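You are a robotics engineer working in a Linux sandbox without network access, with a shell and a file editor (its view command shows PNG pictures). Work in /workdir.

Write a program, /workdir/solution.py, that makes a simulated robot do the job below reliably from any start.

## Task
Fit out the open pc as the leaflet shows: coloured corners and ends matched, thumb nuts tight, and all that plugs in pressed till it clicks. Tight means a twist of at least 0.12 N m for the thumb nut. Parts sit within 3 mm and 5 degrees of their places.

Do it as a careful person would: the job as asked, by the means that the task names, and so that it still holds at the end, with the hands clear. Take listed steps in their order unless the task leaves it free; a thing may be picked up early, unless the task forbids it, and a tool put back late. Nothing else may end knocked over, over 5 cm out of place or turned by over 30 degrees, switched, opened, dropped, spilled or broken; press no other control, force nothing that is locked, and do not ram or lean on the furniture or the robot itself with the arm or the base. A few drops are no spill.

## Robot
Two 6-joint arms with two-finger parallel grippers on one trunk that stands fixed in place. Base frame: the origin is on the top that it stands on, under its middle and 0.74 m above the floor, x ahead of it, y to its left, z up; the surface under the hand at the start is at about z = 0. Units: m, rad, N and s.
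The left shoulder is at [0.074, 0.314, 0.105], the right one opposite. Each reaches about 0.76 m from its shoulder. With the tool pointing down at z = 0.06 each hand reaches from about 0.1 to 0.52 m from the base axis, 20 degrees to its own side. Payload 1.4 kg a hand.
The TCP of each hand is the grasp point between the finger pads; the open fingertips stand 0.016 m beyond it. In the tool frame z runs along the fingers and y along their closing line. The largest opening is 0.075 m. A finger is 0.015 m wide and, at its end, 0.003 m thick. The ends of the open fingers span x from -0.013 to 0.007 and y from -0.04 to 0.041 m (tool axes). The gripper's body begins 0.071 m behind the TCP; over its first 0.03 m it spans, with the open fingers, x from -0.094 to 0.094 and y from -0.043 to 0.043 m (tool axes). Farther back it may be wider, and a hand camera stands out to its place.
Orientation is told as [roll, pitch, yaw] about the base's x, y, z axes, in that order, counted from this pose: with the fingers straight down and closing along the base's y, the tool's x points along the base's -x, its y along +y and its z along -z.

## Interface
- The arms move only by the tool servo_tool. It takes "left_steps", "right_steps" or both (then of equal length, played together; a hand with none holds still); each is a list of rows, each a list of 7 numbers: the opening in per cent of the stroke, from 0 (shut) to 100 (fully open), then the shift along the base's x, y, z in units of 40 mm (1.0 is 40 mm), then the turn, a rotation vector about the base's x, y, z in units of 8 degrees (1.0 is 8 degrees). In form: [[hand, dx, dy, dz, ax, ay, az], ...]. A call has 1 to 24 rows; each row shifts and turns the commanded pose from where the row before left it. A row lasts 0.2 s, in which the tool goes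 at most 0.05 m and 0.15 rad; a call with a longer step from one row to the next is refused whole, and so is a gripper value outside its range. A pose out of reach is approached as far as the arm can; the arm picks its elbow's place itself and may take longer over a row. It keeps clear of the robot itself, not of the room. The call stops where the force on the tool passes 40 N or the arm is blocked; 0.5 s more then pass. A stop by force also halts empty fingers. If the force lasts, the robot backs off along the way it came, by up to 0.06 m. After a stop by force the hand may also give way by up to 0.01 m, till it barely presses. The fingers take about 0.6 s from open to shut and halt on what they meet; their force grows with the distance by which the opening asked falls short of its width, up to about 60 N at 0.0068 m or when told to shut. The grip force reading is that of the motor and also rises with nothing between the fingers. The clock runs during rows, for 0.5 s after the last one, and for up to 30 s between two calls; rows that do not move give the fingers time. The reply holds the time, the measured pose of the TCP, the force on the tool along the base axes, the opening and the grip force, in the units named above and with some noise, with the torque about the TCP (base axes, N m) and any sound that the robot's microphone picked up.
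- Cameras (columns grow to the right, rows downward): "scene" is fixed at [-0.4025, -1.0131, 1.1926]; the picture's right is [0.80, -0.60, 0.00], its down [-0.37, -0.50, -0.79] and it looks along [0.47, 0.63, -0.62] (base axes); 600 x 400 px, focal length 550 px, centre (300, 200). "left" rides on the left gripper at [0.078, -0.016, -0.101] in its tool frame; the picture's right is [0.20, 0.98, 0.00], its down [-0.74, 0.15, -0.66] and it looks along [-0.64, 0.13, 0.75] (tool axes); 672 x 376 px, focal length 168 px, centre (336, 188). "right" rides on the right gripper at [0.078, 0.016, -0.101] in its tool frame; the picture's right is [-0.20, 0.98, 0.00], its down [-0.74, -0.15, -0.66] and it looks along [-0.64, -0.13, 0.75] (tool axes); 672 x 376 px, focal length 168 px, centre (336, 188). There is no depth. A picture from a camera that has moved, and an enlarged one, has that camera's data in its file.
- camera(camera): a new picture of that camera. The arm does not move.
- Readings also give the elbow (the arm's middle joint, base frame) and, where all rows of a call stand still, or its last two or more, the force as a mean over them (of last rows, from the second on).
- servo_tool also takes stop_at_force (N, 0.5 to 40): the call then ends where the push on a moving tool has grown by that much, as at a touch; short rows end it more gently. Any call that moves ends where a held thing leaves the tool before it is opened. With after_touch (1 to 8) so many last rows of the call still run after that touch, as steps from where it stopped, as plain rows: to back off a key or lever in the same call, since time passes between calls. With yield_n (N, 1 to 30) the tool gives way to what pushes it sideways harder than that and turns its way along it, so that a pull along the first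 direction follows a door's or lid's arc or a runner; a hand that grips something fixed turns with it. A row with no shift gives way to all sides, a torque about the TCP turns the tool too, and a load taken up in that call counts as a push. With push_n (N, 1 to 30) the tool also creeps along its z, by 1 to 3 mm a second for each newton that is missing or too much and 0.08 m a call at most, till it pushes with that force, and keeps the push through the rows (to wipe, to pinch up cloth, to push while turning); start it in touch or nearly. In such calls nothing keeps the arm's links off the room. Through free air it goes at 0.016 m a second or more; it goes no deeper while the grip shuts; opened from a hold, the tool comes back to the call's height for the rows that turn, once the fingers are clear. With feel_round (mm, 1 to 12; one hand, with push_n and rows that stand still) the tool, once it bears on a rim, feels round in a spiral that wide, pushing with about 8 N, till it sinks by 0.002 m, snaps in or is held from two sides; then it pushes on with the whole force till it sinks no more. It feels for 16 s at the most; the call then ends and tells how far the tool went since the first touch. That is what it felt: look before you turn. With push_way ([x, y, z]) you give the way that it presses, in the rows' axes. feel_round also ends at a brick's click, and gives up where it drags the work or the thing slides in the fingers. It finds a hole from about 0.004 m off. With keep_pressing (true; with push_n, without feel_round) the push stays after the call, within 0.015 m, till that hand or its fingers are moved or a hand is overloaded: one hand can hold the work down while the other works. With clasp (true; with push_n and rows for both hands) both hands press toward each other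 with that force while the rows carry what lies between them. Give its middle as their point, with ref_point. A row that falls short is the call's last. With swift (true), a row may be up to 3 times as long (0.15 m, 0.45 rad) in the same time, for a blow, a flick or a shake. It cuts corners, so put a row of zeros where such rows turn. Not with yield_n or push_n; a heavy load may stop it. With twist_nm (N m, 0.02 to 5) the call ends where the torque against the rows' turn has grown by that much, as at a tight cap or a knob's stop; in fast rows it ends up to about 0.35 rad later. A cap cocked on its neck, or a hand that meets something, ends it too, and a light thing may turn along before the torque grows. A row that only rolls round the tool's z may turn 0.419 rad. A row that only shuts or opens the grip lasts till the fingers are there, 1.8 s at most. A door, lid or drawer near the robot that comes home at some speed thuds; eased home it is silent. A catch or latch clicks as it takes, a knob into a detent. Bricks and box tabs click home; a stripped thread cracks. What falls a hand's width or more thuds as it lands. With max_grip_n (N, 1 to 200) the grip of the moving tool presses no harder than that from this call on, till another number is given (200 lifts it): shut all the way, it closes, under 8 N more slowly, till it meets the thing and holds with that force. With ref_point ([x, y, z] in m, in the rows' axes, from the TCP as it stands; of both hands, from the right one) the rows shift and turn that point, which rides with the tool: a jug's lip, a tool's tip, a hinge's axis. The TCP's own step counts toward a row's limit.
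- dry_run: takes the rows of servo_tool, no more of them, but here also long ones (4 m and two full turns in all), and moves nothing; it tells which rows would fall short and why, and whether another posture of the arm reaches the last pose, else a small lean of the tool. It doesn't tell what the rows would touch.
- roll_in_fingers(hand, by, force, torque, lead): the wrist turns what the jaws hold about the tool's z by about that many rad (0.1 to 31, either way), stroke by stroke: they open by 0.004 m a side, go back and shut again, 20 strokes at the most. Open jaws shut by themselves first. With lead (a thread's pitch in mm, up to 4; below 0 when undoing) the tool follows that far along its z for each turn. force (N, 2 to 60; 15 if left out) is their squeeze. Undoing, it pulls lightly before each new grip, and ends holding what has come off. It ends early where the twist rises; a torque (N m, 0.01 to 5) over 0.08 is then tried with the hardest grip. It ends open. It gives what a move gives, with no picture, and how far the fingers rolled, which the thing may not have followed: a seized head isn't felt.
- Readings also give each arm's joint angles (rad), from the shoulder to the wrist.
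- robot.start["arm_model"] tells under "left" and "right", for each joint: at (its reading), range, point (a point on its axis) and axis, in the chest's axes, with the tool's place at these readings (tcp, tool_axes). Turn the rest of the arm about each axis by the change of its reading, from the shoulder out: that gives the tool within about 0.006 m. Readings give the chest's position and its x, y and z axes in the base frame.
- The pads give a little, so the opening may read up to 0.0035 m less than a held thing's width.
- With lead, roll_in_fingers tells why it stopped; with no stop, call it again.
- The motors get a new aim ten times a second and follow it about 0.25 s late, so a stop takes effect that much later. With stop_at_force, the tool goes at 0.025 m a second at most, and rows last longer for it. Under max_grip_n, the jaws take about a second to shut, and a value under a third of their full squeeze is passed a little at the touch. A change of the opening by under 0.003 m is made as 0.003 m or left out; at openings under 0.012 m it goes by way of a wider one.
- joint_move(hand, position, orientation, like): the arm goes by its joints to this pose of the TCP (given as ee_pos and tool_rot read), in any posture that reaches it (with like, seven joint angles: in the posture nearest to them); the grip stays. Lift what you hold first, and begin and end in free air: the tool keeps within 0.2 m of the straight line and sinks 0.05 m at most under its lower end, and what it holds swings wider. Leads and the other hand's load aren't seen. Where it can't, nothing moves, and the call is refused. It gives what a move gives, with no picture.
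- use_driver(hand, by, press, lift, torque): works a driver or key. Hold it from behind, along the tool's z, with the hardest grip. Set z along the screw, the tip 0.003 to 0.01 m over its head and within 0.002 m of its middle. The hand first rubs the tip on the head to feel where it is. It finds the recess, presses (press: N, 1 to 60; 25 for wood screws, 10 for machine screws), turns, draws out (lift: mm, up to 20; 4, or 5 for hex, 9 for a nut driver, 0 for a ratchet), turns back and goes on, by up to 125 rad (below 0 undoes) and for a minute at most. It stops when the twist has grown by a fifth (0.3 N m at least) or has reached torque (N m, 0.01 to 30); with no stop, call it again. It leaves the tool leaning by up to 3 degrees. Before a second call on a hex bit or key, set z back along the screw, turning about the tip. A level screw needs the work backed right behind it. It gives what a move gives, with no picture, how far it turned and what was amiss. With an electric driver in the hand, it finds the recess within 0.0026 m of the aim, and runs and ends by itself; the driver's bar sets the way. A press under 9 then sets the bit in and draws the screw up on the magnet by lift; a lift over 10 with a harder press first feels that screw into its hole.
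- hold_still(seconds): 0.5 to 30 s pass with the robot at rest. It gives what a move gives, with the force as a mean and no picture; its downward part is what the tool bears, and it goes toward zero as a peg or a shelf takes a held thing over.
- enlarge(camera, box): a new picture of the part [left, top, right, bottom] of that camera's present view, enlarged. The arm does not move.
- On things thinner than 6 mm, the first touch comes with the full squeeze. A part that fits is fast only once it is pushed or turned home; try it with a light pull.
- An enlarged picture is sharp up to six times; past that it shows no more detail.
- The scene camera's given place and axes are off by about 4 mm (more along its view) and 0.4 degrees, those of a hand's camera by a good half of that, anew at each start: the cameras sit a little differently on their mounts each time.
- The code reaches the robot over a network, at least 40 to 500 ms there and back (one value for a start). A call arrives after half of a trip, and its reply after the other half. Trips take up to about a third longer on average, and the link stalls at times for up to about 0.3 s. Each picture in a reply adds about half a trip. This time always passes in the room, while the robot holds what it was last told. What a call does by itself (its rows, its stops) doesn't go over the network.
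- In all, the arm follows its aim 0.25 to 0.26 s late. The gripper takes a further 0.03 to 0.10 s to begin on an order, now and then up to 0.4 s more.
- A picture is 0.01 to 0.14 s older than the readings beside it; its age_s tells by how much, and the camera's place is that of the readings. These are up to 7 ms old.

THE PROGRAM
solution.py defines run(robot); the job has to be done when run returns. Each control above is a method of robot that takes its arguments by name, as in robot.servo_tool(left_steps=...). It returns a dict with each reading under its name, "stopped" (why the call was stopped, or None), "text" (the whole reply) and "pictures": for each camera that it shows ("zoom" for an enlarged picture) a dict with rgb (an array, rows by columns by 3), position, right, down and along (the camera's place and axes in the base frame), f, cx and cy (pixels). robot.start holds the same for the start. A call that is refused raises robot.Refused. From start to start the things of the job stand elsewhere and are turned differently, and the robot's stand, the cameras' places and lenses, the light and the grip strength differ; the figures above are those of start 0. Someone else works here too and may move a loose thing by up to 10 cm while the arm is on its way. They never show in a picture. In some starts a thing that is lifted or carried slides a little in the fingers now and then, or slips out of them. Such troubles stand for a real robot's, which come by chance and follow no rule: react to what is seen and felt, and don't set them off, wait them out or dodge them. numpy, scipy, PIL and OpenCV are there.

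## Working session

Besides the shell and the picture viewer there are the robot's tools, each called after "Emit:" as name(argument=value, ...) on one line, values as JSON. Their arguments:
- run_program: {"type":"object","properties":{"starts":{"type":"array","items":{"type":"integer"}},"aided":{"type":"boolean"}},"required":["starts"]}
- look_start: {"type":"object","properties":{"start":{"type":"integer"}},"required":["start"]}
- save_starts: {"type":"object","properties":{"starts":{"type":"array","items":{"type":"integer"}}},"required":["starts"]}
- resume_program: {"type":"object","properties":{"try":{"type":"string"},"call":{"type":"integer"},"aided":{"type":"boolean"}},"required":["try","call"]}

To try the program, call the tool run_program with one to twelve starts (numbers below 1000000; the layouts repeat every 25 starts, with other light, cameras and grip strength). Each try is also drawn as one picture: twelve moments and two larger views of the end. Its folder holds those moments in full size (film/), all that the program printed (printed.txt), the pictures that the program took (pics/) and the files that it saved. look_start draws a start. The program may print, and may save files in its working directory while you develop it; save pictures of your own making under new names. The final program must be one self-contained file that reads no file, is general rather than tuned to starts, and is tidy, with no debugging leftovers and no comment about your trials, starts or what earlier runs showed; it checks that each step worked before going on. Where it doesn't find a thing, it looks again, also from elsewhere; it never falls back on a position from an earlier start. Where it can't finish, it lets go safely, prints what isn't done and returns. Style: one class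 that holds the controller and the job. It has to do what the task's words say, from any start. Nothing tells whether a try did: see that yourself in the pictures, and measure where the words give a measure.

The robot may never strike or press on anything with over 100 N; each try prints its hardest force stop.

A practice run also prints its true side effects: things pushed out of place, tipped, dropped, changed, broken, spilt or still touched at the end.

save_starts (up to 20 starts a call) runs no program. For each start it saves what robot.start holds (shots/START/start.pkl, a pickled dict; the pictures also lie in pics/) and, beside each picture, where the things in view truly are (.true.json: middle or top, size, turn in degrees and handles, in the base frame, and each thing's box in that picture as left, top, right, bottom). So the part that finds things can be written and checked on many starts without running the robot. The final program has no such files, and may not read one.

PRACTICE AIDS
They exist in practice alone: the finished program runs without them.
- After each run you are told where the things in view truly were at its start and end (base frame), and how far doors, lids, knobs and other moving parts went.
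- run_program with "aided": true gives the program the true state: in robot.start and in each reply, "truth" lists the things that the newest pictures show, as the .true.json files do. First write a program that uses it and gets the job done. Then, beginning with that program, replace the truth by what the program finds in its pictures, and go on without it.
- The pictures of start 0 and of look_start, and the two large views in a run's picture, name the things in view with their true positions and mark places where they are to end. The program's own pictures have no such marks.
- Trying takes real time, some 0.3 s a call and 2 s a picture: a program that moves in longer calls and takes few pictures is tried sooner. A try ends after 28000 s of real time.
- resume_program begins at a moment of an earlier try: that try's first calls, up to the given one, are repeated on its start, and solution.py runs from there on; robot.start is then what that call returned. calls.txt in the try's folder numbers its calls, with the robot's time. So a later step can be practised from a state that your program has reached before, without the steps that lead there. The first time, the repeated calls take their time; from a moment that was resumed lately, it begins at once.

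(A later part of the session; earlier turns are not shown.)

Emit:
run_program(starts=[1,2,11,12,17,7])

```text
start 1: the program ran to its end; ended at 184 s after 118 calls; force stops 0; side effects: none; picture: runs/020_start1/film.png
truly, at the start (base frame, m): processor middle [0.268, -0.392, 0.023], turned -93.0 degrees; large heat sink middle [0.151, -0.414, 0.018], turned 149.0 degrees; white case fan middle [0.259, -0.498, 0.036], turned -93.0 degrees; power supply middle [0.531, -0.41, 0.028], turned 94.0 degrees; thumb nut middle [0.397, -0.433, 0.008], turned 21.0 degrees; thumb nut middle [0.188, -0.262, 0.008], turned 24.0 degrees; thumb nut middle [0.187, -0.015, 0.008], turned 88.0 degrees; thumb nut middle [0.332, -0.406, 0.016], turned 81.0 degrees; red cooler fan middle [0.533, -0.504, 0.008], turned 179.0 degrees; small heat sink middle [0.392, -0.381, 0.01], turned 135.0 degrees; memory module middle [0.206, 0.185, 0.029], turned -104.0 degrees; memory module middle [0.248, 0.174, 0.029], turned -104.0 degrees; graphics card middle [0.342, 0.151, 0.043], turned -104.0 degrees; network card middle [0.291, 0.26, 0.017], turned -78.0 degrees; disk drive middle [0.388, 0.138, 0.046], turned -104.0 degrees; disk drive middle [0.433, 0.127, 0.046], turned -104.0 degrees
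truly, at the end (base frame, m): processor middle [0.268, -0.392, 0.023], turned -93.0 degrees; large heat sink middle [0.151, -0.414, 0.018], turned 149.0 degrees; white case fan middle [0.259, -0.498, 0.036], turned -93.0 degrees; power supply middle [0.531, -0.41, 0.028], turned 94.0 degrees; thumb nut middle [0.397, -0.433, 0.008], turned 21.0 degrees; thumb nut middle [0.188, -0.262, 0.008], turned 24.0 degrees; thumb nut middle [0.187, -0.015, 0.008], turned 88.0 degrees; thumb nut middle [0.332, -0.406, 0.016], turned 81.0 degrees; red cooler fan middle [0.533, -0.504, 0.008], turned 179.0 degrees; small heat sink middle [0.392, -0.381, 0.01], turned 135.0 degrees; memory module middle [0.206, 0.185, 0.029], turned -104.0 degrees; memory module middle [0.248, 0.174, 0.029], turned -104.0 degrees; graphics card middle [0.342, 0.151, 0.043], turned -104.0 degrees; network card middle [0.291, 0.26, 0.017], turned -78.0 degrees; disk drive middle [0.388, 0.138, 0.046], turned -104.0 degrees; disk drive middle [0.433, 0.127, 0.046], turned -104.0 degrees
pc [ 354.6 -138.5] cpu 37 MB 326 red  0.52 memo 0.38 memo 0.38 smal 0.36 netw 0.44 larg 0.43 powe 0.37 case 0.36 grap 0.26 proc 0.23 thum 0.48 thum 0.45 thum 0.43 thum 0.30 disk 0.38 disk 0.42 slot 0.28 pegg 0.43

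start 2: the program ran to its end; ended at 160 s after 118 calls; force stops 0; side effects: none; picture: runs/020_start2/film.png
truly, at the start (base frame, m): large heat sink middle [0.401, -0.177, 0.018], turned -83.0 degrees; white case fan middle [0.257, -0.26, 0.036], turned -90.0 degrees; power supply middle [0.635, -0.216, 0.028], turned -10.0 degrees; thumb nut middle [0.179, 0.059, 0.008], turned -43.0 degrees; thumb nut middle [0.121, -0.033, 0.008], turned -115.0 degrees; thumb nut middle [0.384, -0.319, 0.008], turned -4.0 degrees; thumb nut middle [0.496, -0.151, 0.008], turned -138.0 degrees; red cooler fan middle [0.516, -0.278, 0.008], turned 139.0 degrees; memory module middle [0.257, 0.367, 0.029], turned -97.0 degrees; memory module middle [0.301, 0.362, 0.029], turned -97.0 degrees; graphics card middle [0.512, 0.139, 0.008], turned 89.0 degrees; network card middle [0.198, 0.318, 0.006], turned 78.0 degrees; disk drive middle [0.444, 0.344, 0.046], turned -97.0 degrees; disk drive middle [0.489, 0.338, 0.046], turned -97.0 degrees; slotted foam holder middle [0.374, 0.353, 0.014], turned -97.0 degrees; plus key cap middle [0.424, -0.381, 0.006], turned -82.0 degrees
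truly, at the end (base frame, m): processor middle [0.261, -0.154, 0.023], turned -90.0 degrees; large heat sink middle [0.401, -0.177, 0.018], turned -83.0 degrees; white case fan middle [0.257, -0.26, 0.036], turned -90.0 degrees; power supply middle [0.635, -0.216, 0.028], turned -10.0 degrees; thumb nut middle [0.179, 0.059, 0.008], turned -43.0 degrees; thumb nut middle [0.121, -0.033, 0.008], turned -115.0 degrees; thumb nut middle [0.384, -0.319, 0.008], turned -4.0 degrees; thumb nut middle [0.496, -0.151, 0.008], turned -138.0 degrees; red cooler fan middle [0.516, -0.278, 0.008], turned 139.0 degrees; memory module middle [0.257, 0.367, 0.029], turned -97.0 degrees; memory module middle [0.301, 0.362, 0.029], turned -97.0 degrees; graphics card middle [0.512, 0.139, 0.008], turned 89.0 degrees; network card middle [0.198, 0.318, 0.006], turned 78.0 degrees; disk drive middle [0.444, 0.344, 0.046], turned -97.0 degrees; disk drive middle [0.489, 0.338, 0.046], turned -97.0 degrees; pegged foam holder middle [0.283, -0.21, 0.01], turned -90.0 degrees
pc [376.2  71.2] cpu 34 MB 316 red  0.49 memo 0.56 memo 0.49 smal 0.44 netw 0.47 larg 0.29 powe 0.33 case 0.44 grap 0.20 proc 0.19 thum 0.47 thum 0.46 thum 0.43 thum 0.00 disk 0.43 disk 0.39 slot 0.30 pegg 0.42

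start 11: the program ran to its end; ended at 168 s after 118 calls; force stops 0; side effects: none; picture: runs/020_start11/film.png
truly, at the start (base frame, m): processor middle [0.261, 0.146, 0.023], turned -90.0 degrees; large heat sink middle [0.401, 0.146, 0.018], turned -91.0 degrees; power supply middle [0.519, 0.106, 0.028], turned 111.0 degrees; thumb nut middle [0.055, 0.167, 0.008], turned 91.0 degrees; thumb nut middle [0.176, 0.298, 0.008], turned -180.0 degrees; thumb nut middle [0.661, 0.1, 0.008], turned -8.0 degrees; red cooler fan middle [0.393, 0.006, 0.008], turned -73.0 degrees; small heat sink middle [0.502, -0.016, 0.01], turned 179.0 degrees; memory module middle [0.236, 0.616, 0.029], turned -91.0 degrees; memory module middle [0.28, 0.616, 0.029], turned -91.0 degrees; graphics card middle [0.17, 0.617, 0.008], turned -112.0 degrees; network card middle [0.164, 0.48, 0.006], turned 7.0 degrees; disk drive middle [0.424, 0.615, 0.046], turned -91.0 degrees; disk drive middle [0.47, 0.614, 0.046], turned -91.0 degrees; number pad middle [0.366, -0.29, 0.008], turned -90.0 degrees; open pc middle [0.368, 0.37, 0.02], turned -90.0 degrees
truly, at the end (base frame, m): processor middle [0.261, 0.146, 0.023], turned -90.0 degrees; large heat sink middle [0.401, 0.146, 0.018], turned -91.0 degrees; white case fan middle [0.257, 0.04, 0.036], turned -90.0 degrees; power supply middle [0.519, 0.106, 0.028], turned 111.0 degrees; thumb nut middle [0.055, 0.167, 0.008], turned 91.0 degrees; thumb nut middle [0.176, 0.298, 0.008], turned -180.0 degrees; thumb nut middle [0.187, 0.133, 0.008], turned 177.0 degrees; thumb nut middle [0.661, 0.1, 0.008], turned -8.0 degrees; red cooler fan middle [0.393, 0.006, 0.008], turned -73.0 degrees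; small heat sink middle [0.502, -0.016, 0.01], turned 179.0 degrees; memory module middle [0.236, 0.616, 0.029], turned -91.0 degrees; memory module middle [0.28, 0.616, 0.029], turned -91.0 degrees; graphics card middle [0.17, 0.617, 0.008], turned -112.0 degrees; network card middle [0.164, 0.48, 0.006], turned 7.0 degrees; disk drive middle [0.424, 0.615, 0.046], turned -91.0 degrees; disk drive middle [0.47, 0.614, 0.046], turned -91.0 degrees
pc [367.9 375. ] cpu 35 MB 292 red  0.46 memo 0.47 memo 0.43 smal 0.39 netw 0.51 larg 0.33 powe 0.39 case 0.35 grap 0.35 proc 0.14 thum 0.40 thum 0.35 thum 0.34 thum 0.32 disk 0.33 disk 0.33 slot 0.38 pegg 0.45

start 12: the program ran to its end; ended at 199 s after 116 calls; force stops 0; side effects: none; picture: runs/020_start12/film.png
truly, at the start (base frame, m): large heat sink middle [0.106, 0.085, 0.018], turned 97.0 degrees; white case fan middle [0.267, -0.195, 0.036], turned -91.0 degrees; power supply middle [0.41, -0.04, 0.028], turned 71.0 degrees; thumb nut middle [0.489, -0.276, 0.008], turned -158.0 degrees; thumb nut middle [0.106, -0.073, 0.008], turned 91.0 degrees; thumb nut middle [0.446, -0.111, 0.008], turned 174.0 degrees; thumb nut middle [0.445, -0.167, 0.008], turned -165.0 degrees; red cooler fan middle [0.554, -0.189, 0.008], turned 113.0 degrees; small heat sink middle [0.545, -0.063, 0.01], turned 116.0 degrees; memory module middle [0.25, 0.435, 0.029], turned -90.0 degrees; memory module middle [0.294, 0.435, 0.029], turned -90.0 degrees; graphics card middle [0.393, 0.506, 0.026], turned 92.0 degrees; network card middle [0.221, 0.352, 0.015], turned -51.0 degrees; disk drive middle [0.438, 0.435, 0.046], turned -90.0 degrees; disk drive middle [0.484, 0.435, 0.046], turned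 -90.0 degrees; plus key cap middle [0.424, -0.281, 0.006], turned -82.0 degrees
truly, at the end (base frame, m): processor middle [0.273, -0.089, 0.023], turned -91.0 degrees; large heat sink middle [0.106, 0.085, 0.018], turned 97.0 degrees; white case fan middle [0.267, -0.195, 0.036], turned -91.0 degrees; power supply middle [0.41, -0.04, 0.028], turned 71.0 degrees; thumb nut middle [0.489, -0.276, 0.008], turned -158.0 degrees; thumb nut middle [0.106, -0.073, 0.008], turned 91.0 degrees; thumb nut middle [0.446, -0.111, 0.008], turned 174.0 degrees; thumb nut middle [0.445, -0.167, 0.008], turned -165.0 degrees; red cooler fan middle [0.554, -0.189, 0.008], turned 113.0 degrees; small heat sink middle [0.545, -0.063, 0.01], turned 116.0 degrees; memory module middle [0.25, 0.435, 0.029], turned -90.0 degrees; memory module middle [0.294, 0.435, 0.029], turned -90.0 degrees; graphics card middle [0.393, 0.506, 0.026], turned 92.0 degrees; network card middle [0.221, 0.352, 0.015], turned -51.0 degrees; disk drive middle [0.438, 0.435, 0.046], turned -90.0 degrees; disk drive middle [0.484, 0.435, 0.046], turned -90.0 degrees
pc [365.2 169.4] cpu 37 MB 343 red  0.43 memo 0.42 memo 0.45 smal 0.32 netw 0.36 larg 0.26 powe 0.32 case 0.40 grap 0.38 proc 0.19 thum 0.34 thum 0.31 thum 0.29 thum 0.26 disk 0.33 disk 0.33 slot 0.26 pegg 0.39

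start 17: the program ran to its end; ended at 167 s after 115 calls; force stops 0; side effects: none; picture: runs/020_start17/film.png
truly, at the start (base frame, m): processor middle [0.261, -0.354, 0.023], turned -90.0 degrees; large heat sink middle [0.402, -0.383, 0.018], turned 85.0 degrees; white case fan middle [0.257, -0.46, 0.036], turned -90.0 degrees; power supply middle [0.499, -0.39, 0.028], turned 1.0 degrees; thumb nut middle [0.257, -0.293, 0.011], turned 64.0 degrees; thumb nut middle [0.176, -0.217, 0.008], turned 131.0 degrees; thumb nut middle [0.182, -0.422, 0.008], turned 136.0 degrees; thumb nut middle [0.164, -0.274, 0.008], turned 65.0 degrees; red cooler fan middle [0.437, -0.511, 0.008], turned 151.0 degrees; small heat sink middle [0.621, -0.379, 0.01], turned -144.0 degrees; memory module middle [0.254, 0.165, 0.029], turned -95.0 degrees; memory module middle [0.297, 0.161, 0.029], turned -95.0 degrees; graphics card middle [0.168, 0.039, 0.008], turned 25.0 degrees; network card middle [0.165, 0.182, 0.006], turned 1.0 degrees; disk drive middle [0.441, 0.148, 0.046], turned -95.0 degrees; disk drive middle [0.487, 0.143, 0.046], turned -95.0 degrees
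truly, at the end (base frame, m): processor middle [0.261, -0.354, 0.023], turned -90.0 degrees; large heat sink middle [0.402, -0.383, 0.018], turned 85.0 degrees; white case fan middle [0.257, -0.46, 0.036], turned -90.0 degrees; power supply middle [0.499, -0.39, 0.028], turned 1.0 degrees; thumb nut middle [0.257, -0.293, 0.011], turned 64.0 degrees; thumb nut middle [0.176, -0.217, 0.008], turned 131.0 degrees; thumb nut middle [0.182, -0.422, 0.008], turned 136.0 degrees; thumb nut middle [0.164, -0.274, 0.008], turned 65.0 degrees; red cooler fan middle [0.437, -0.511, 0.008], turned 151.0 degrees; small heat sink middle [0.621, -0.379, 0.01], turned -144.0 degrees; memory module middle [0.254, 0.165, 0.029], turned -95.0 degrees; memory module middle [0.297, 0.161, 0.029], turned -95.0 degrees; network card middle [0.165, 0.182, 0.006], turned 1.0 degrees; disk drive middle [0.441, 0.148, 0.046], turned -95.0 degrees; disk drive middle [0.487, 0.143, 0.046], turned -95.0 degrees; one key cap middle [0.279, -0.586, 0.006], turned -71.0 degrees
pc [ 362.4 -138.8] cpu 35 MB 317 red  0.46 memo 0.41 memo 0.48 smal 0.15 netw 0.48 larg 0.36 powe 0.37 case 0.40 grap 0.42 proc 0.16 thum 0.41 thum 0.31 thum 0.29 thum 0.25 disk 0.31 disk 0.30 slot 0.39 pegg 0.40

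start 7: the program ran to its end; ended at 155 s after 117 calls; force stops 0; side effects: none; picture: runs/020_start7/film.png
truly, at the start (base frame, m): processor middle [0.233, -0.183, 0.023], turned -91.0 degrees; large heat sink middle [0.41, -0.173, 0.018], turned -89.0 degrees; white case fan middle [0.228, -0.289, 0.036], turned -91.0 degrees; power supply middle [0.499, -0.144, 0.028], turned -1.0 degrees; thumb nut middle [0.473, -0.292, 0.008], turned 169.0 degrees; thumb nut middle [0.389, -0.315, 0.008], turned 65.0 degrees; thumb nut middle [0.218, 0.016, 0.008], turned 81.0 degrees; thumb nut middle [0.555, -0.255, 0.008], turned 145.0 degrees; red cooler fan middle [0.03, -0.161, 0.008], turned -100.0 degrees; small heat sink middle [0.652, -0.289, 0.01], turned 68.0 degrees; memory module middle [0.229, 0.372, 0.029], turned -85.0 degrees; memory module middle [0.273, 0.376, 0.029], turned -85.0 degrees; graphics card middle [0.452, 0.276, 0.008], turned 15.0 degrees; network card middle [0.176, 0.371, 0.011], turned -22.0 degrees; disk drive middle [0.416, 0.388, 0.046], turned -85.0 degrees; disk drive middle [0.462, 0.391, 0.046], turned -85.0 degrees
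truly, at the end (base frame, m): processor middle [0.233, -0.183, 0.023], turned -91.0 degrees; large heat sink middle [0.41, -0.173, 0.018], turned -89.0 degrees; white case fan middle [0.228, -0.289, 0.036], turned -91.0 degrees; power supply middle [0.499, -0.144, 0.028], turned -1.0 degrees; thumb nut middle [0.473, -0.292, 0.008], turned 169.0 degrees; thumb nut middle [0.389, -0.315, 0.008], turned 65.0 degrees; thumb nut middle [0.218, 0.016, 0.008], turned 81.0 degrees; thumb nut middle [0.555, -0.255, 0.008], turned 145.0 degrees; red cooler fan middle [0.03, -0.161, 0.008], turned -100.0 degrees; small heat sink middle [0.652, -0.289, 0.01], turned 68.0 degrees; memory module middle [0.229, 0.372, 0.029], turned -85.0 degrees; memory module middle [0.273, 0.376, 0.029], turned -85.0 degrees; graphics card middle [0.452, 0.276, 0.008], turned 15.0 degrees; network card middle [0.176, 0.371, 0.011], turned -22.0 degrees; disk drive middle [0.416, 0.388, 0.046], turned -85.0 degrees; disk drive middle [0.462, 0.391, 0.046], turned -85.0 degrees
pc [364.4  61.5] cpu 32 MB 362 red  0.50 memo 0.44 memo 0.39 smal 0.21 netw 0.37 larg 0.32 powe 0.40 case 0.35 grap 0.59 proc 0.23 thum 0.45 thum 0.41 thum 0.33 thum 0.34 disk 0.36 disk 0.35 slot 0.39 pegg 0.41
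```

```bash
cd /workdir; ls; ls src exp dev; wc -l src/*.py
```

```text
__pycache__
dev
exp
mk.sh
pics
runs
shots
solution.py
src
start0
survey.py
survey2.py
dev:
all.py
ba.py
base.py
det.py
ff.py
fr.py
fr2.py
kin1.py
kin2.py
kin3.py
kin4.py
kin5.py
kin6.py
lib.py
mont.py
paint.py
pc_cams.pkl
pc_cams2.pkl
pf.py
pf2.py
pf3.py
sv.py
t.py
views.py

exp:
dev.py
e1.py
e2.py
e3.py
e4.py
e5.py
e6.py
e7.py
e8.py
e9.py
s1.py
s2.py

src:
a_head.py
b_solids.py
c_models.py
d_vision.py
d_vision2.py
e_arm.py
f_map.py
g_robot.py
h_calib.py
i_find.py
   98 src/a_head.py
   90 src/b_solids.py
  193 src/c_models.py
  237 src/d_vision.py
  275 src/d_vision2.py
  146 src/e_arm.py
   44 src/f_map.py
  248 src/g_robot.py
  146 src/h_calib.py
   68 src/i_find.py
 1545 total
```

```bash
cd /workdir; cat src/a_head.py src/b_solids.py src/c_models.py
```

```text
"""Fits out the open PC as its leaflet shows, with two arms and their hand cameras.

Every thing is a small model of convex solids. The cameras lay these models on their pictures to
tell where things are, and the same models keep the hands clear of what stands around. Lengths are
in m, except in the models, which are in mm.
"""
import functools
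import heapq
import itertools
import math
from types import SimpleNamespace as Record

import cv2
import numpy as np
from scipy.optimize import least_squares
from scipy.spatial import ConvexHull
from scipy.spatial.transform import Rotation

cv2.setNumThreads(1)
MM = 0.001
DEG = math.pi / 180
UP = np.array([0.0, 0.0, 1.0])
DOWNWARD = np.diag([-1.0, 1.0, -1.0])
X, Y, Z = range(3)


# ---------------------------------------------------------------- poses (singly or in stacks)

def spin(axis, angle):
    angle = np.asarray(angle, float)
    i, j = (axis + 1) % 3, (axis + 2) % 3
    out = np.zeros(angle.shape + (3, 3))
    out[..., axis, axis] = 1
    out[..., i, i] = out[..., j, j] = np.cos(angle)
    out[..., j, i] = np.sin(angle)
    out[..., i, j] = -out[..., j, i]
    return out


def exp_rot(vector):
    return Rotation.from_rotvec(vector).as_matrix()


def log_rot(matrix):
    return Rotation.from_matrix(matrix).as_rotvec()


def pose(rotation=np.eye(3), position=(0, 0, 0)):
    out = np.zeros(np.broadcast_shapes(np.shape(rotation)[:-2], np.shape(position)[:-1]) + (4, 4))
    out[..., :3, :3], out[..., :3, 3], out[..., 3, 3] = rotation, position, 1
    return out


def inverse(frame):
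    back = np.swapaxes(frame[..., :3, :3], -1, -2)
    return pose(back, -(back @ frame[..., :3, 3:])[..., 0])


def apply(frame, points):
    """Points in a frame's axes, told in its parent's."""
    turned = np.asarray(points, float) @ np.swapaxes(frame[..., :3, :3], -1, -2)
    stacked = frame.ndim > 2 and np.ndim(points) > 1
    return turned + (frame[..., None, :3, 3] if stacked else frame[..., :3, 3])


def shifted(frame, shift):
    return pose(frame[..., :3, :3], frame[..., :3, 3] + shift)


def nudged(frame, step):
    """The frame after a small step (turn, shift) in its own axes."""
    return frame @ pose(exp_rot(step[..., :3]), step[..., 3:])


def gap(start, end):
    """The step (turn, shift) in start's axes that leads to end."""
    between = inverse(start) @ end
    return np.concatenate([log_rot(between[..., :3, :3]), between[..., :3, 3]], -1)


def length(vector):
    return np.linalg.norm(vector, axis=-1)


def unit(vector):
    return np.asarray(vector, float) / np.maximum(length(vector), 1e-12)[..., None]


def axes_from(along, across):
    """The rotation whose z is along and whose y is as near to across as may be."""
    along = unit(along)
    first = unit(np.cross(across, along))
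    return np.stack(np.broadcast_arrays(first, np.cross(along, first), along), -1)


def doubt(degrees, millimetres):
    """The covariance of a step, from its spreads about and along the axes."""
    return np.diag(np.r_[np.ones(3) * degrees * DEG, np.ones(3) * millimetres * MM] ** 2)

# ---------------------------------------------------------------- shapes

# Paints: log brightness against the table, two log colour ratios, and how far each may stray.
PAINTS = {
    "any": (0.0, 0.0, 0.0, 9.0, 9.0),
    "table": (-0.05, 0.0, 0.0, 0.4, 0.06),
    "black": (-1.45, 0.02, -0.01, 0.55, 0.18),
    "slate": (-0.75, 0.0, 0.02, 0.42, 0.1),
    "finger": (-1.15, 0.02, -0.03, 0.5, 0.13),
    "metal": (-0.3, 0.04, 0.0, 0.75, 0.19),
    "white": (-0.15, 0.05, -0.05, 0.5, 0.15),
    "paper": (0.15, 0.022, -0.043, 0.3, 0.035),
    "green": (-0.9, -0.58, -0.36, 0.55, 0.3),
    "blue": (-1.0, -0.55, 0.6, 0.7, 0.3),
    "red": (-0.8, 0.9, -0.07, 0.6, 0.28),
    "purple": (-0.9, 0.37, 0.55, 0.6, 0.22),
    "yellow": (-0.4, 0.24, -1.2, 0.6, 0.38),
    "ochre": (-0.7, 0.19, -0.65, 0.5, 0.27),
    "pink": (-0.35, 0.32, 0.03, 0.55, 0.13),
}
PAINT_NAMES = list(PAINTS)
PAINT_TABLE = np.array(list(PAINTS.values()), np.float32)


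def hull(paint, points):
    """A convex solid from its corners in mm: its planes and the edges between them."""
    points = np.asarray(points, float) * MM
    found = ConvexHull(points)
    planes, face = [], []
    for equation in found.equations:
        same = [i for i, p in enumerate(planes) if p[:3] @ equation[:3] > 1 - 1e-7]
        face.append(same[0] if same else len(planes))
        if not same:
            planes.append(equation)
    edges = [(*np.delete(found.simplices[i], k), face[i], face[j])
             for i, near in enumerate(found.neighbors) for k, j in enumerate(near)
             if i < j and face[i] != face[j]]
    return Record(paint=PAINT_NAMES.index(paint), points=points, planes=np.array(planes),
                  edges=np.array(edges))


def box(paint, xs, ys, zs):
    return [hull(paint, list(itertools.product(xs, ys, zs)))]


def rod(paint, x, y, rings, sides=16, axis=2):
    """A round solid through (x, y) from rings of (height, radius), along z or another axis."""
    turn = np.arange(sides) * 2 * math.pi / sides
    points = [(x + r * math.cos(t), y + r * math.sin(t), z) for z, r in rings for t in turn]
    return [hull(paint, np.array(points)[:, {0: [2, 0, 1], 1: [0, 2, 1], 2: [0, 1, 2]}[axis]])]


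def prism(paint, corners, zs):
    return [hull(paint, [(x, y, z) for x, y in corners for z in zs])]


def walls(paint, xs, ys, zs, thick):
    """An open frame with these outer bounds."""
    (x0, x1), (y0, y1) = xs, ys
    return (box(paint, (x0, x0 + thick), ys, zs) + box(paint, (x1 - thick, x1), ys, zs)
            + box(paint, xs, (y0, y0 + thick), zs) + box(paint, xs, (y1 - thick, y1), zs))


def skin(solids, spacing):
    """Points spread over the solids' faces, about this far apart."""
    points = []
    for solid in solids:
        for corners in solid.points[ConvexHull(solid.points).simplices]:
            count = int(length(corners - np.roll(corners, 1, 0)).max() / spacing * 1.5) + 1
            shares = np.array([(i, j, count - i - j) for i in range(count + 1) for j in range(count + 1 - i)])
            points.append(shares / count @ corners)
    points = np.concatenate([s.points for s in solids] + points)
    return points[np.sort(np.unique(np.round(points / spacing), axis=0, return_index=True)[1])]


def body(solids):
    """Solids joined into one rigid shape, with flat tables of their edges."""
    points = np.concatenate([s.points for s in solids])
    low, high = points.min(0), points.max(0)
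    bulk = [hull("any", points / MM)]
    return Record(
        solids=solids, low=low, high=high, middle=(low + high) / 2,
        templates={}, bulk=bulk, skin=skin(bulk, max(6 * MM, length(high - low) / 16)),
        ends=np.concatenate([s.points[s.edges[:, :2]] for s in solids]),
        normals=np.concatenate([s.planes[s.edges[:, 2:], :3] for s in solids]),
        owner=np.concatenate([np.full(len(s.edges), i) for i, s in enumerate(solids)]),
        corners=np.array([list(itertools.product(*zip(s.points.min(0), s.points.max(0))))
                          for s in solids]))


SIGNS = list(itertools.product((1, -1), (1, -1)))
SOCKET = (50.1, 44.6)
STUDS = [(SOCKET[0] + 37.5 * i, SOCKET[1] + 37.5 * j) for i, j in SIGNS]


def span(middle, half):
    return middle - half, middle + half


def pc_shape():
    """The case and its board, in mm: x away from the robot, y to the left."""
    x, y = SOCKET
    solids = walls("black", (-110, 110), (-143, 143), (0, 33.8), 2.5)
    solids += box("metal", (-107.5, 107.5), (-140.5, 140.5), (0, 4))
    solids += box("green", (-103.3, 103.3), (-57.5, 137), (10.4, 12))
    solids += box("blue", (-27, -19.4), (22, 115.4), (12, 20))
    solids += box("white", (-79.2, -71.5), (78.3, 111.3), (12, 20))
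    solids += box("ochre", span(x, 17.1), span(y, 17.1), (12, 19))
    solids += prism("yellow", [(33.3, 77.7), (17, 77.7), (17, 61.4)], (12, 12.2))
    for i, j in SIGNS:
        solids += box("black", (x + 19.3 * i, x + 22.3 * i), (y + 13.2 * j, y + 22.3 * j), (12, 21.8))
        solids += box("black", (x + 13.2 * i, x + 22.3 * i), (y + 19.3 * j, y + 22.3 * j), (12, 21.8))
    for x, y in [(5.1 + 11 * k, 99.7) for k in range(9)] + [(-56.1, 73.7 + 12 * k) for k in range(4)]:
        solids += rod("metal", x, y, [(12, 3.05), (18.7, 3.05)], 12)
    for x, y in STUDS:
        solids += rod("ochre", x, y, [(12, 4.15), (26.8, 4.15)], 12)
        solids += rod("metal", x, y, [(26.8, 2.55), (38.5, 2.55), (40.3, 1.3)], 12)
    for y in (-20.8, -46.7):
        solids += box("black", (-48, 92.1), span(y, 4.3), (12, 20))
        solids += box("white", (92.1, 98.1), span(y, 4.3), (12, 23.6))
    for y in (-82.7, -118.7):
        solids += walls("black", (-104.1, 1.4), span(y, 8), (4, 28), 1.6)
        solids += box("yellow", (1.4, 4.2), span(y, 8), (4, 28))
    solids += walls("metal", (11, 103.6), (-129.2, -72.1), (4, 20), 1.7)
    solids += walls("black", (18.6, 81.6), (111.7, 133.9), (12, 28), 1.7)
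    solids += walls("black", (-96.7, -59.7), (-52.4, -15.4), (12, 18.2), 1.7)
    return body(solids)


def rack_shape():
    """The slotted foam holder."""
    solids = box("pink", (-135, 135), (-80, 80), (0, 8))
    for x in (-118, -74, -28, 28):
        solids += box("pink", span(x, 14.5), (-74.5, 74.5), (8, 17))
    for x in (71, 117):
        solids += walls("pink", span(x, 11.5), (-57, 57), (8, 28), 4)
    return body(solids)


def mat_shape():
    """The pegged foam holder."""
    solids = box("pink", (-100, 100), (-50, 50), (0, 8)) + box("pink", (-68, -42), (-34, -8), (8, 20))
    solids += walls("pink", (16.4, 84.2), (-39.4, -12.6), (8, 20), 4)
    for x in (-78, -34, 10, 54):
        solids += rod("white", x, 30.4, [(8, 2), (18.5, 2)], 8)
    return body(solids)


def leaflet_shape():
    """A leaflet leaning back, from the middle of its foot."""
    return body([hull("paper", [(x + k, y, z) for x, z in ((0, 0), (157, 271)) for y in (-211, 211) for k in (0, 2)])])


# The parts, each turned as it sits in the PC, with its origin under the middle of what plugs in.

def processor_shape():
    return body(box("green", (-19, 19), (-19, 19), (0, 1.6)) + box("metal", (-17, 17), (-17, 17), (1.6, 4.8))
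                + prism("yellow", [(-16, 16), (-3, 16), (-16, 3)], (4.8, 4.9)))


def large_sink_shape():
    solids = box("metal", (-17, 17), (-17, 17), (0, 2.7)) + box("metal", (-45, 45), (-45, 45), (2.7, 5.7))
    for k in range(14):
        solids += box("metal", (-28, 28), span(-27 + 54 * k / 13, 1), (5.7, 27.6))
    for i, j in SIGNS:
        solids += rod("any", 37.5 * i, 37.5 * j, [(5.7, 3.6), (5.8, 3.6)])
        solids += rod("black", 22.5 * i, 22.5 * j, [(27.6, 2), (32, 2), (34.8, 0.7)], 12)
    return body(solids)


def nut_shape():
    return body(rod("yellow", 0, 0, [(0, 5.5), (26, 5.5)], 24) + rod("yellow", 0, 0, [(26, 8.6), (38, 8.6)], 24))


def cooler_fan_shape():
    solids = box("black", (-28, 28), (-28, 28), (0, 15))
    solids += rod("any", 0, 0, [(-0.05, 26), (15.05, 26)], 32) + rod("red", 0, 0, [(-0.1, 11), (15.1, 11)], 24)
    for i, j in SIGNS:
        solids += rod("any", 22.5 * i, 22.5 * j, [(-0.05, 2.5), (15.05, 2.5)], 12)
    return body(solids)


def case_fan_shape():
    return body(box("black", (-28, 28), (-7.5, 7.5), (0, 56)) + rod("any", 0, 28, [(-7.55, 26), (7.55, 26)], 32, Y)
                + rod("white", 0, 28, [(-7.6, 11), (7.6, 11)], 24, Y))


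def small_sink_shape():
    solids = box("blue", (-15, 15), (-15, 15), (0, 3))
    for k in range(7):
        solids += box("blue", (-15, 15), span(-13.8 + 4.6 * k, 1.2), (3, 20))
    return body(solids)


def memory_shape():
    return body(box("red", (-66, 44.5), (-3.3, 3.3), (6.5, 36)) + box("white", (44.5, 66), (-3.3, 3.3), (6.5, 36))
                + box("yellow", (-64, 64), (-0.8, 0.8), (0, 6.5)))


def graphics_shape():
    solids = box("black", (-0.8, 0.8), (-65.5, 66.3), (6.6, 60.5)) + box("yellow", (-0.8, 0.8), (-43, 43), (0, 6.6))
    solids += box("purple", (-13.3, -0.8), (-61.5, 47.6), (7.6, 60)) + box("metal", (-15, 3), (66.3, 67.5), (6.6, 65))
    solids += rod("black", -11, 33.3, [(-13.4, 22), (-13.3, 22)], 24, X)
    return body(solids + rod("metal", -11, 33.3, [(-13.5, 8), (-13.4, 8)], 16, X))


def network_shape():
    solids = box("green", (-0.8, 0.8), (-34.3, 40.2), (6.6, 52.5)) + box("yellow", (-0.8, 0.8), (-12.3, 12.3), (0, 6.6))
    solids += box("green", (-9.1, -0.8), (-27.5, 14.3), (9.7, 51.6)) + box("metal", (-15, 3), (40.2, 41.4), (6.6, 56.6))
    return body(solids + box("metal", (-12.7, -0.8), (18.6, 40.2), (7.1, 26.4)))


def drive_shape():
    return body(box("metal", (-50, 50), (-4.7, 4.7), (0, 71.7)) + box("black", (-50, 26.2), (-4.7, 4.7), (71.7, 74.7))
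                + box("yellow", (26.2, 50), (-4.7, 4.7), (71.7, 74.7)))


def supply_shape():
    solids = box("slate", (-42.5, 42.5), (-25, 25), (0, 55)) + box("white", (-34, 34), (-25.1, 25.1), (18, 40))
    for k in range(-5, 6):
        solids += box("black", span(6.7 * k, 1.5), (-17, 17), (55, 55.1))
    return body(solids)


def site(x, y, z, axis, width, depth):
    """A place to grip: its middle, the axis along which the jaws close, its width, how far the tips go past it."""
    return Record(point=np.array([x, y, z]) * MM, axis=axis, width=width * MM, depth=depth * MM)


def kind(name, shape, marks, seats=(), sites=(), entry=0, symmetry=1, doubles=(), heights=(0, 8), rests=(0,),
         stands=False):
    """A kind of thing.

    marks are the paints by which it is spotted, doubles the quarter turns after which it looks much
    the same, heights those of what it may rest on and rests its leans about y there. It enters its
    seats in the PC over entry mm, in any of symmetry turns; one that stands can be set down."""
    return Record(name=name, shape=shape, marks=marks, seats=np.array(seats) * MM, sites=sites, entry=entry * MM,
                  turns=pose(spin(Z, np.arange(symmetry) * 2 * math.pi / symmetry)), doubles=doubles,
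                  heights=heights, rests=spin(Y, np.array(rests) * DEG), leans=int(any(rests)), stands=stands)


def part_kinds():
    """The parts in the leaflet's order."""
    return [
        kind("processor", processor_shape(), ["yellow"], [(*SOCKET, 19)],
             [site(0, 0, 0.8, axis, 38, depth) for axis in (X, Y) for depth in (2.5, 4.5)],
             entry=3, doubles=(1, 2, 3), heights=(20,), stands=True),
        kind("large heat sink", large_sink_shape(), ["metal"], [(*SOCKET, 24)],
             [site(0, 0, 18, axis, 56, 7) for axis in (X, Y)],
             entry=14, symmetry=2, doubles=(1,), heights=(0,), stands=True),
        kind("thumb nut", nut_shape(), ["yellow"], [(*stud, 29.8) for stud in STUDS],
             [site(0, 0, 32, Y, 17.2, 4.5), site(0, 0, 9, Y, 11, 3.5), site(0, 0, 14, Y, 11, 3.5)],
             entry=10.5, symmetry=12, doubles=(2,), heights=(0, 0, 8), rests=(83,)),
        kind("red cooler fan", cooler_fan_shape(), ["red"], [(*SOCKET, 51.6)],
             [site(0, 0, 8, Y, 56, 4)], entry=7, symmetry=4, stands=True),
        kind("small heat sink", small_sink_shape(), ["blue"], [(-78.2, -33.9, 14)],
             [site(0, 0, 13, axis, 30, 5) for axis in (X, Y)], entry=4.2, symmetry=2, doubles=(1,), stands=True),
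        kind("case fan", case_fan_shape(), ["black"], [(50.1, 122.8, 12)],
             [site(0, 0, 44, X, 56, 8)] + [site(x, 0, 47, Y, 15, 9) for x in (0, 20)] + [site(20, 0, 14, Y, 15, 6)],
             entry=16, symmetry=2, heights=(8,)),
        kind("memory module", memory_shape(), ["red"], [(22.05, y, 13.5) for y in (-20.8, -46.7)],
             [site(x, 0, 26, Y, 6.6, 8) for x in (0, -20, 20, -48, 48)], entry=6.5, doubles=(2,), heights=(11,)),
        kind("network card", network_shape(), ["green"], [(-75.35, 94.8, 13.5)],
             [site(-4.15, y, 39, X, 9.9, 8) for y in (0, -16)]
             + [site(-2, 0, 26.25, Z, 52.5, 5), site(-2, 26, 29.55, Z, 45.9, 5), site(-2, -23, 29.55, Z, 45.9, 5)],
             entry=6.5, doubles=(1, 2, 3), heights=(0, 10), rests=(0, -90, -90)),
        kind("graphics card", graphics_shape(), ["black", "purple", "yellow"], [(-23.2, 68.7, 13.5)],
             [site(-6.25, y, 46, X, 14.1, 9) for y in (0, -22, 22, -48)]
             + [site(-3, y, 30.25, Z, 60.5, 6) for y in (0, -32, 32)]
             + [site(-3, y, 33.55, Z, 53.9, 5) for y in (-54, 54)],
             entry=6.5, doubles=(2,), heights=(0, 10), rests=(0, -90, -90)),
        kind("disk drive", drive_shape(), ["yellow"], [(-50.6, y, 4) for y in (-82.7, -118.7)],
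             [site(x, 0, 60, Y, 9.4, 10) for x in (0, -18, 18, -36, 36)] + [site(x, 0, 18, Y, 9.4, 10) for x in (-34, 34)],
             entry=24, doubles=(2,), heights=(8,)),
        kind("power supply", supply_shape(), ["slate", "black"], [(57.3, -100.65, 4)],
             [site(x, 0, 42, Y, 50, 9) for x in (0, -16, 16)], entry=16, symmetry=2, heights=(0,), stands=True),
    ]


def holder_kinds():
    return [kind(name, shape, ["pink"], doubles=(2,), heights=(0,))
            for name, shape in (("slotted holder", rack_shape()), ("pegged holder", mat_shape()))]
```

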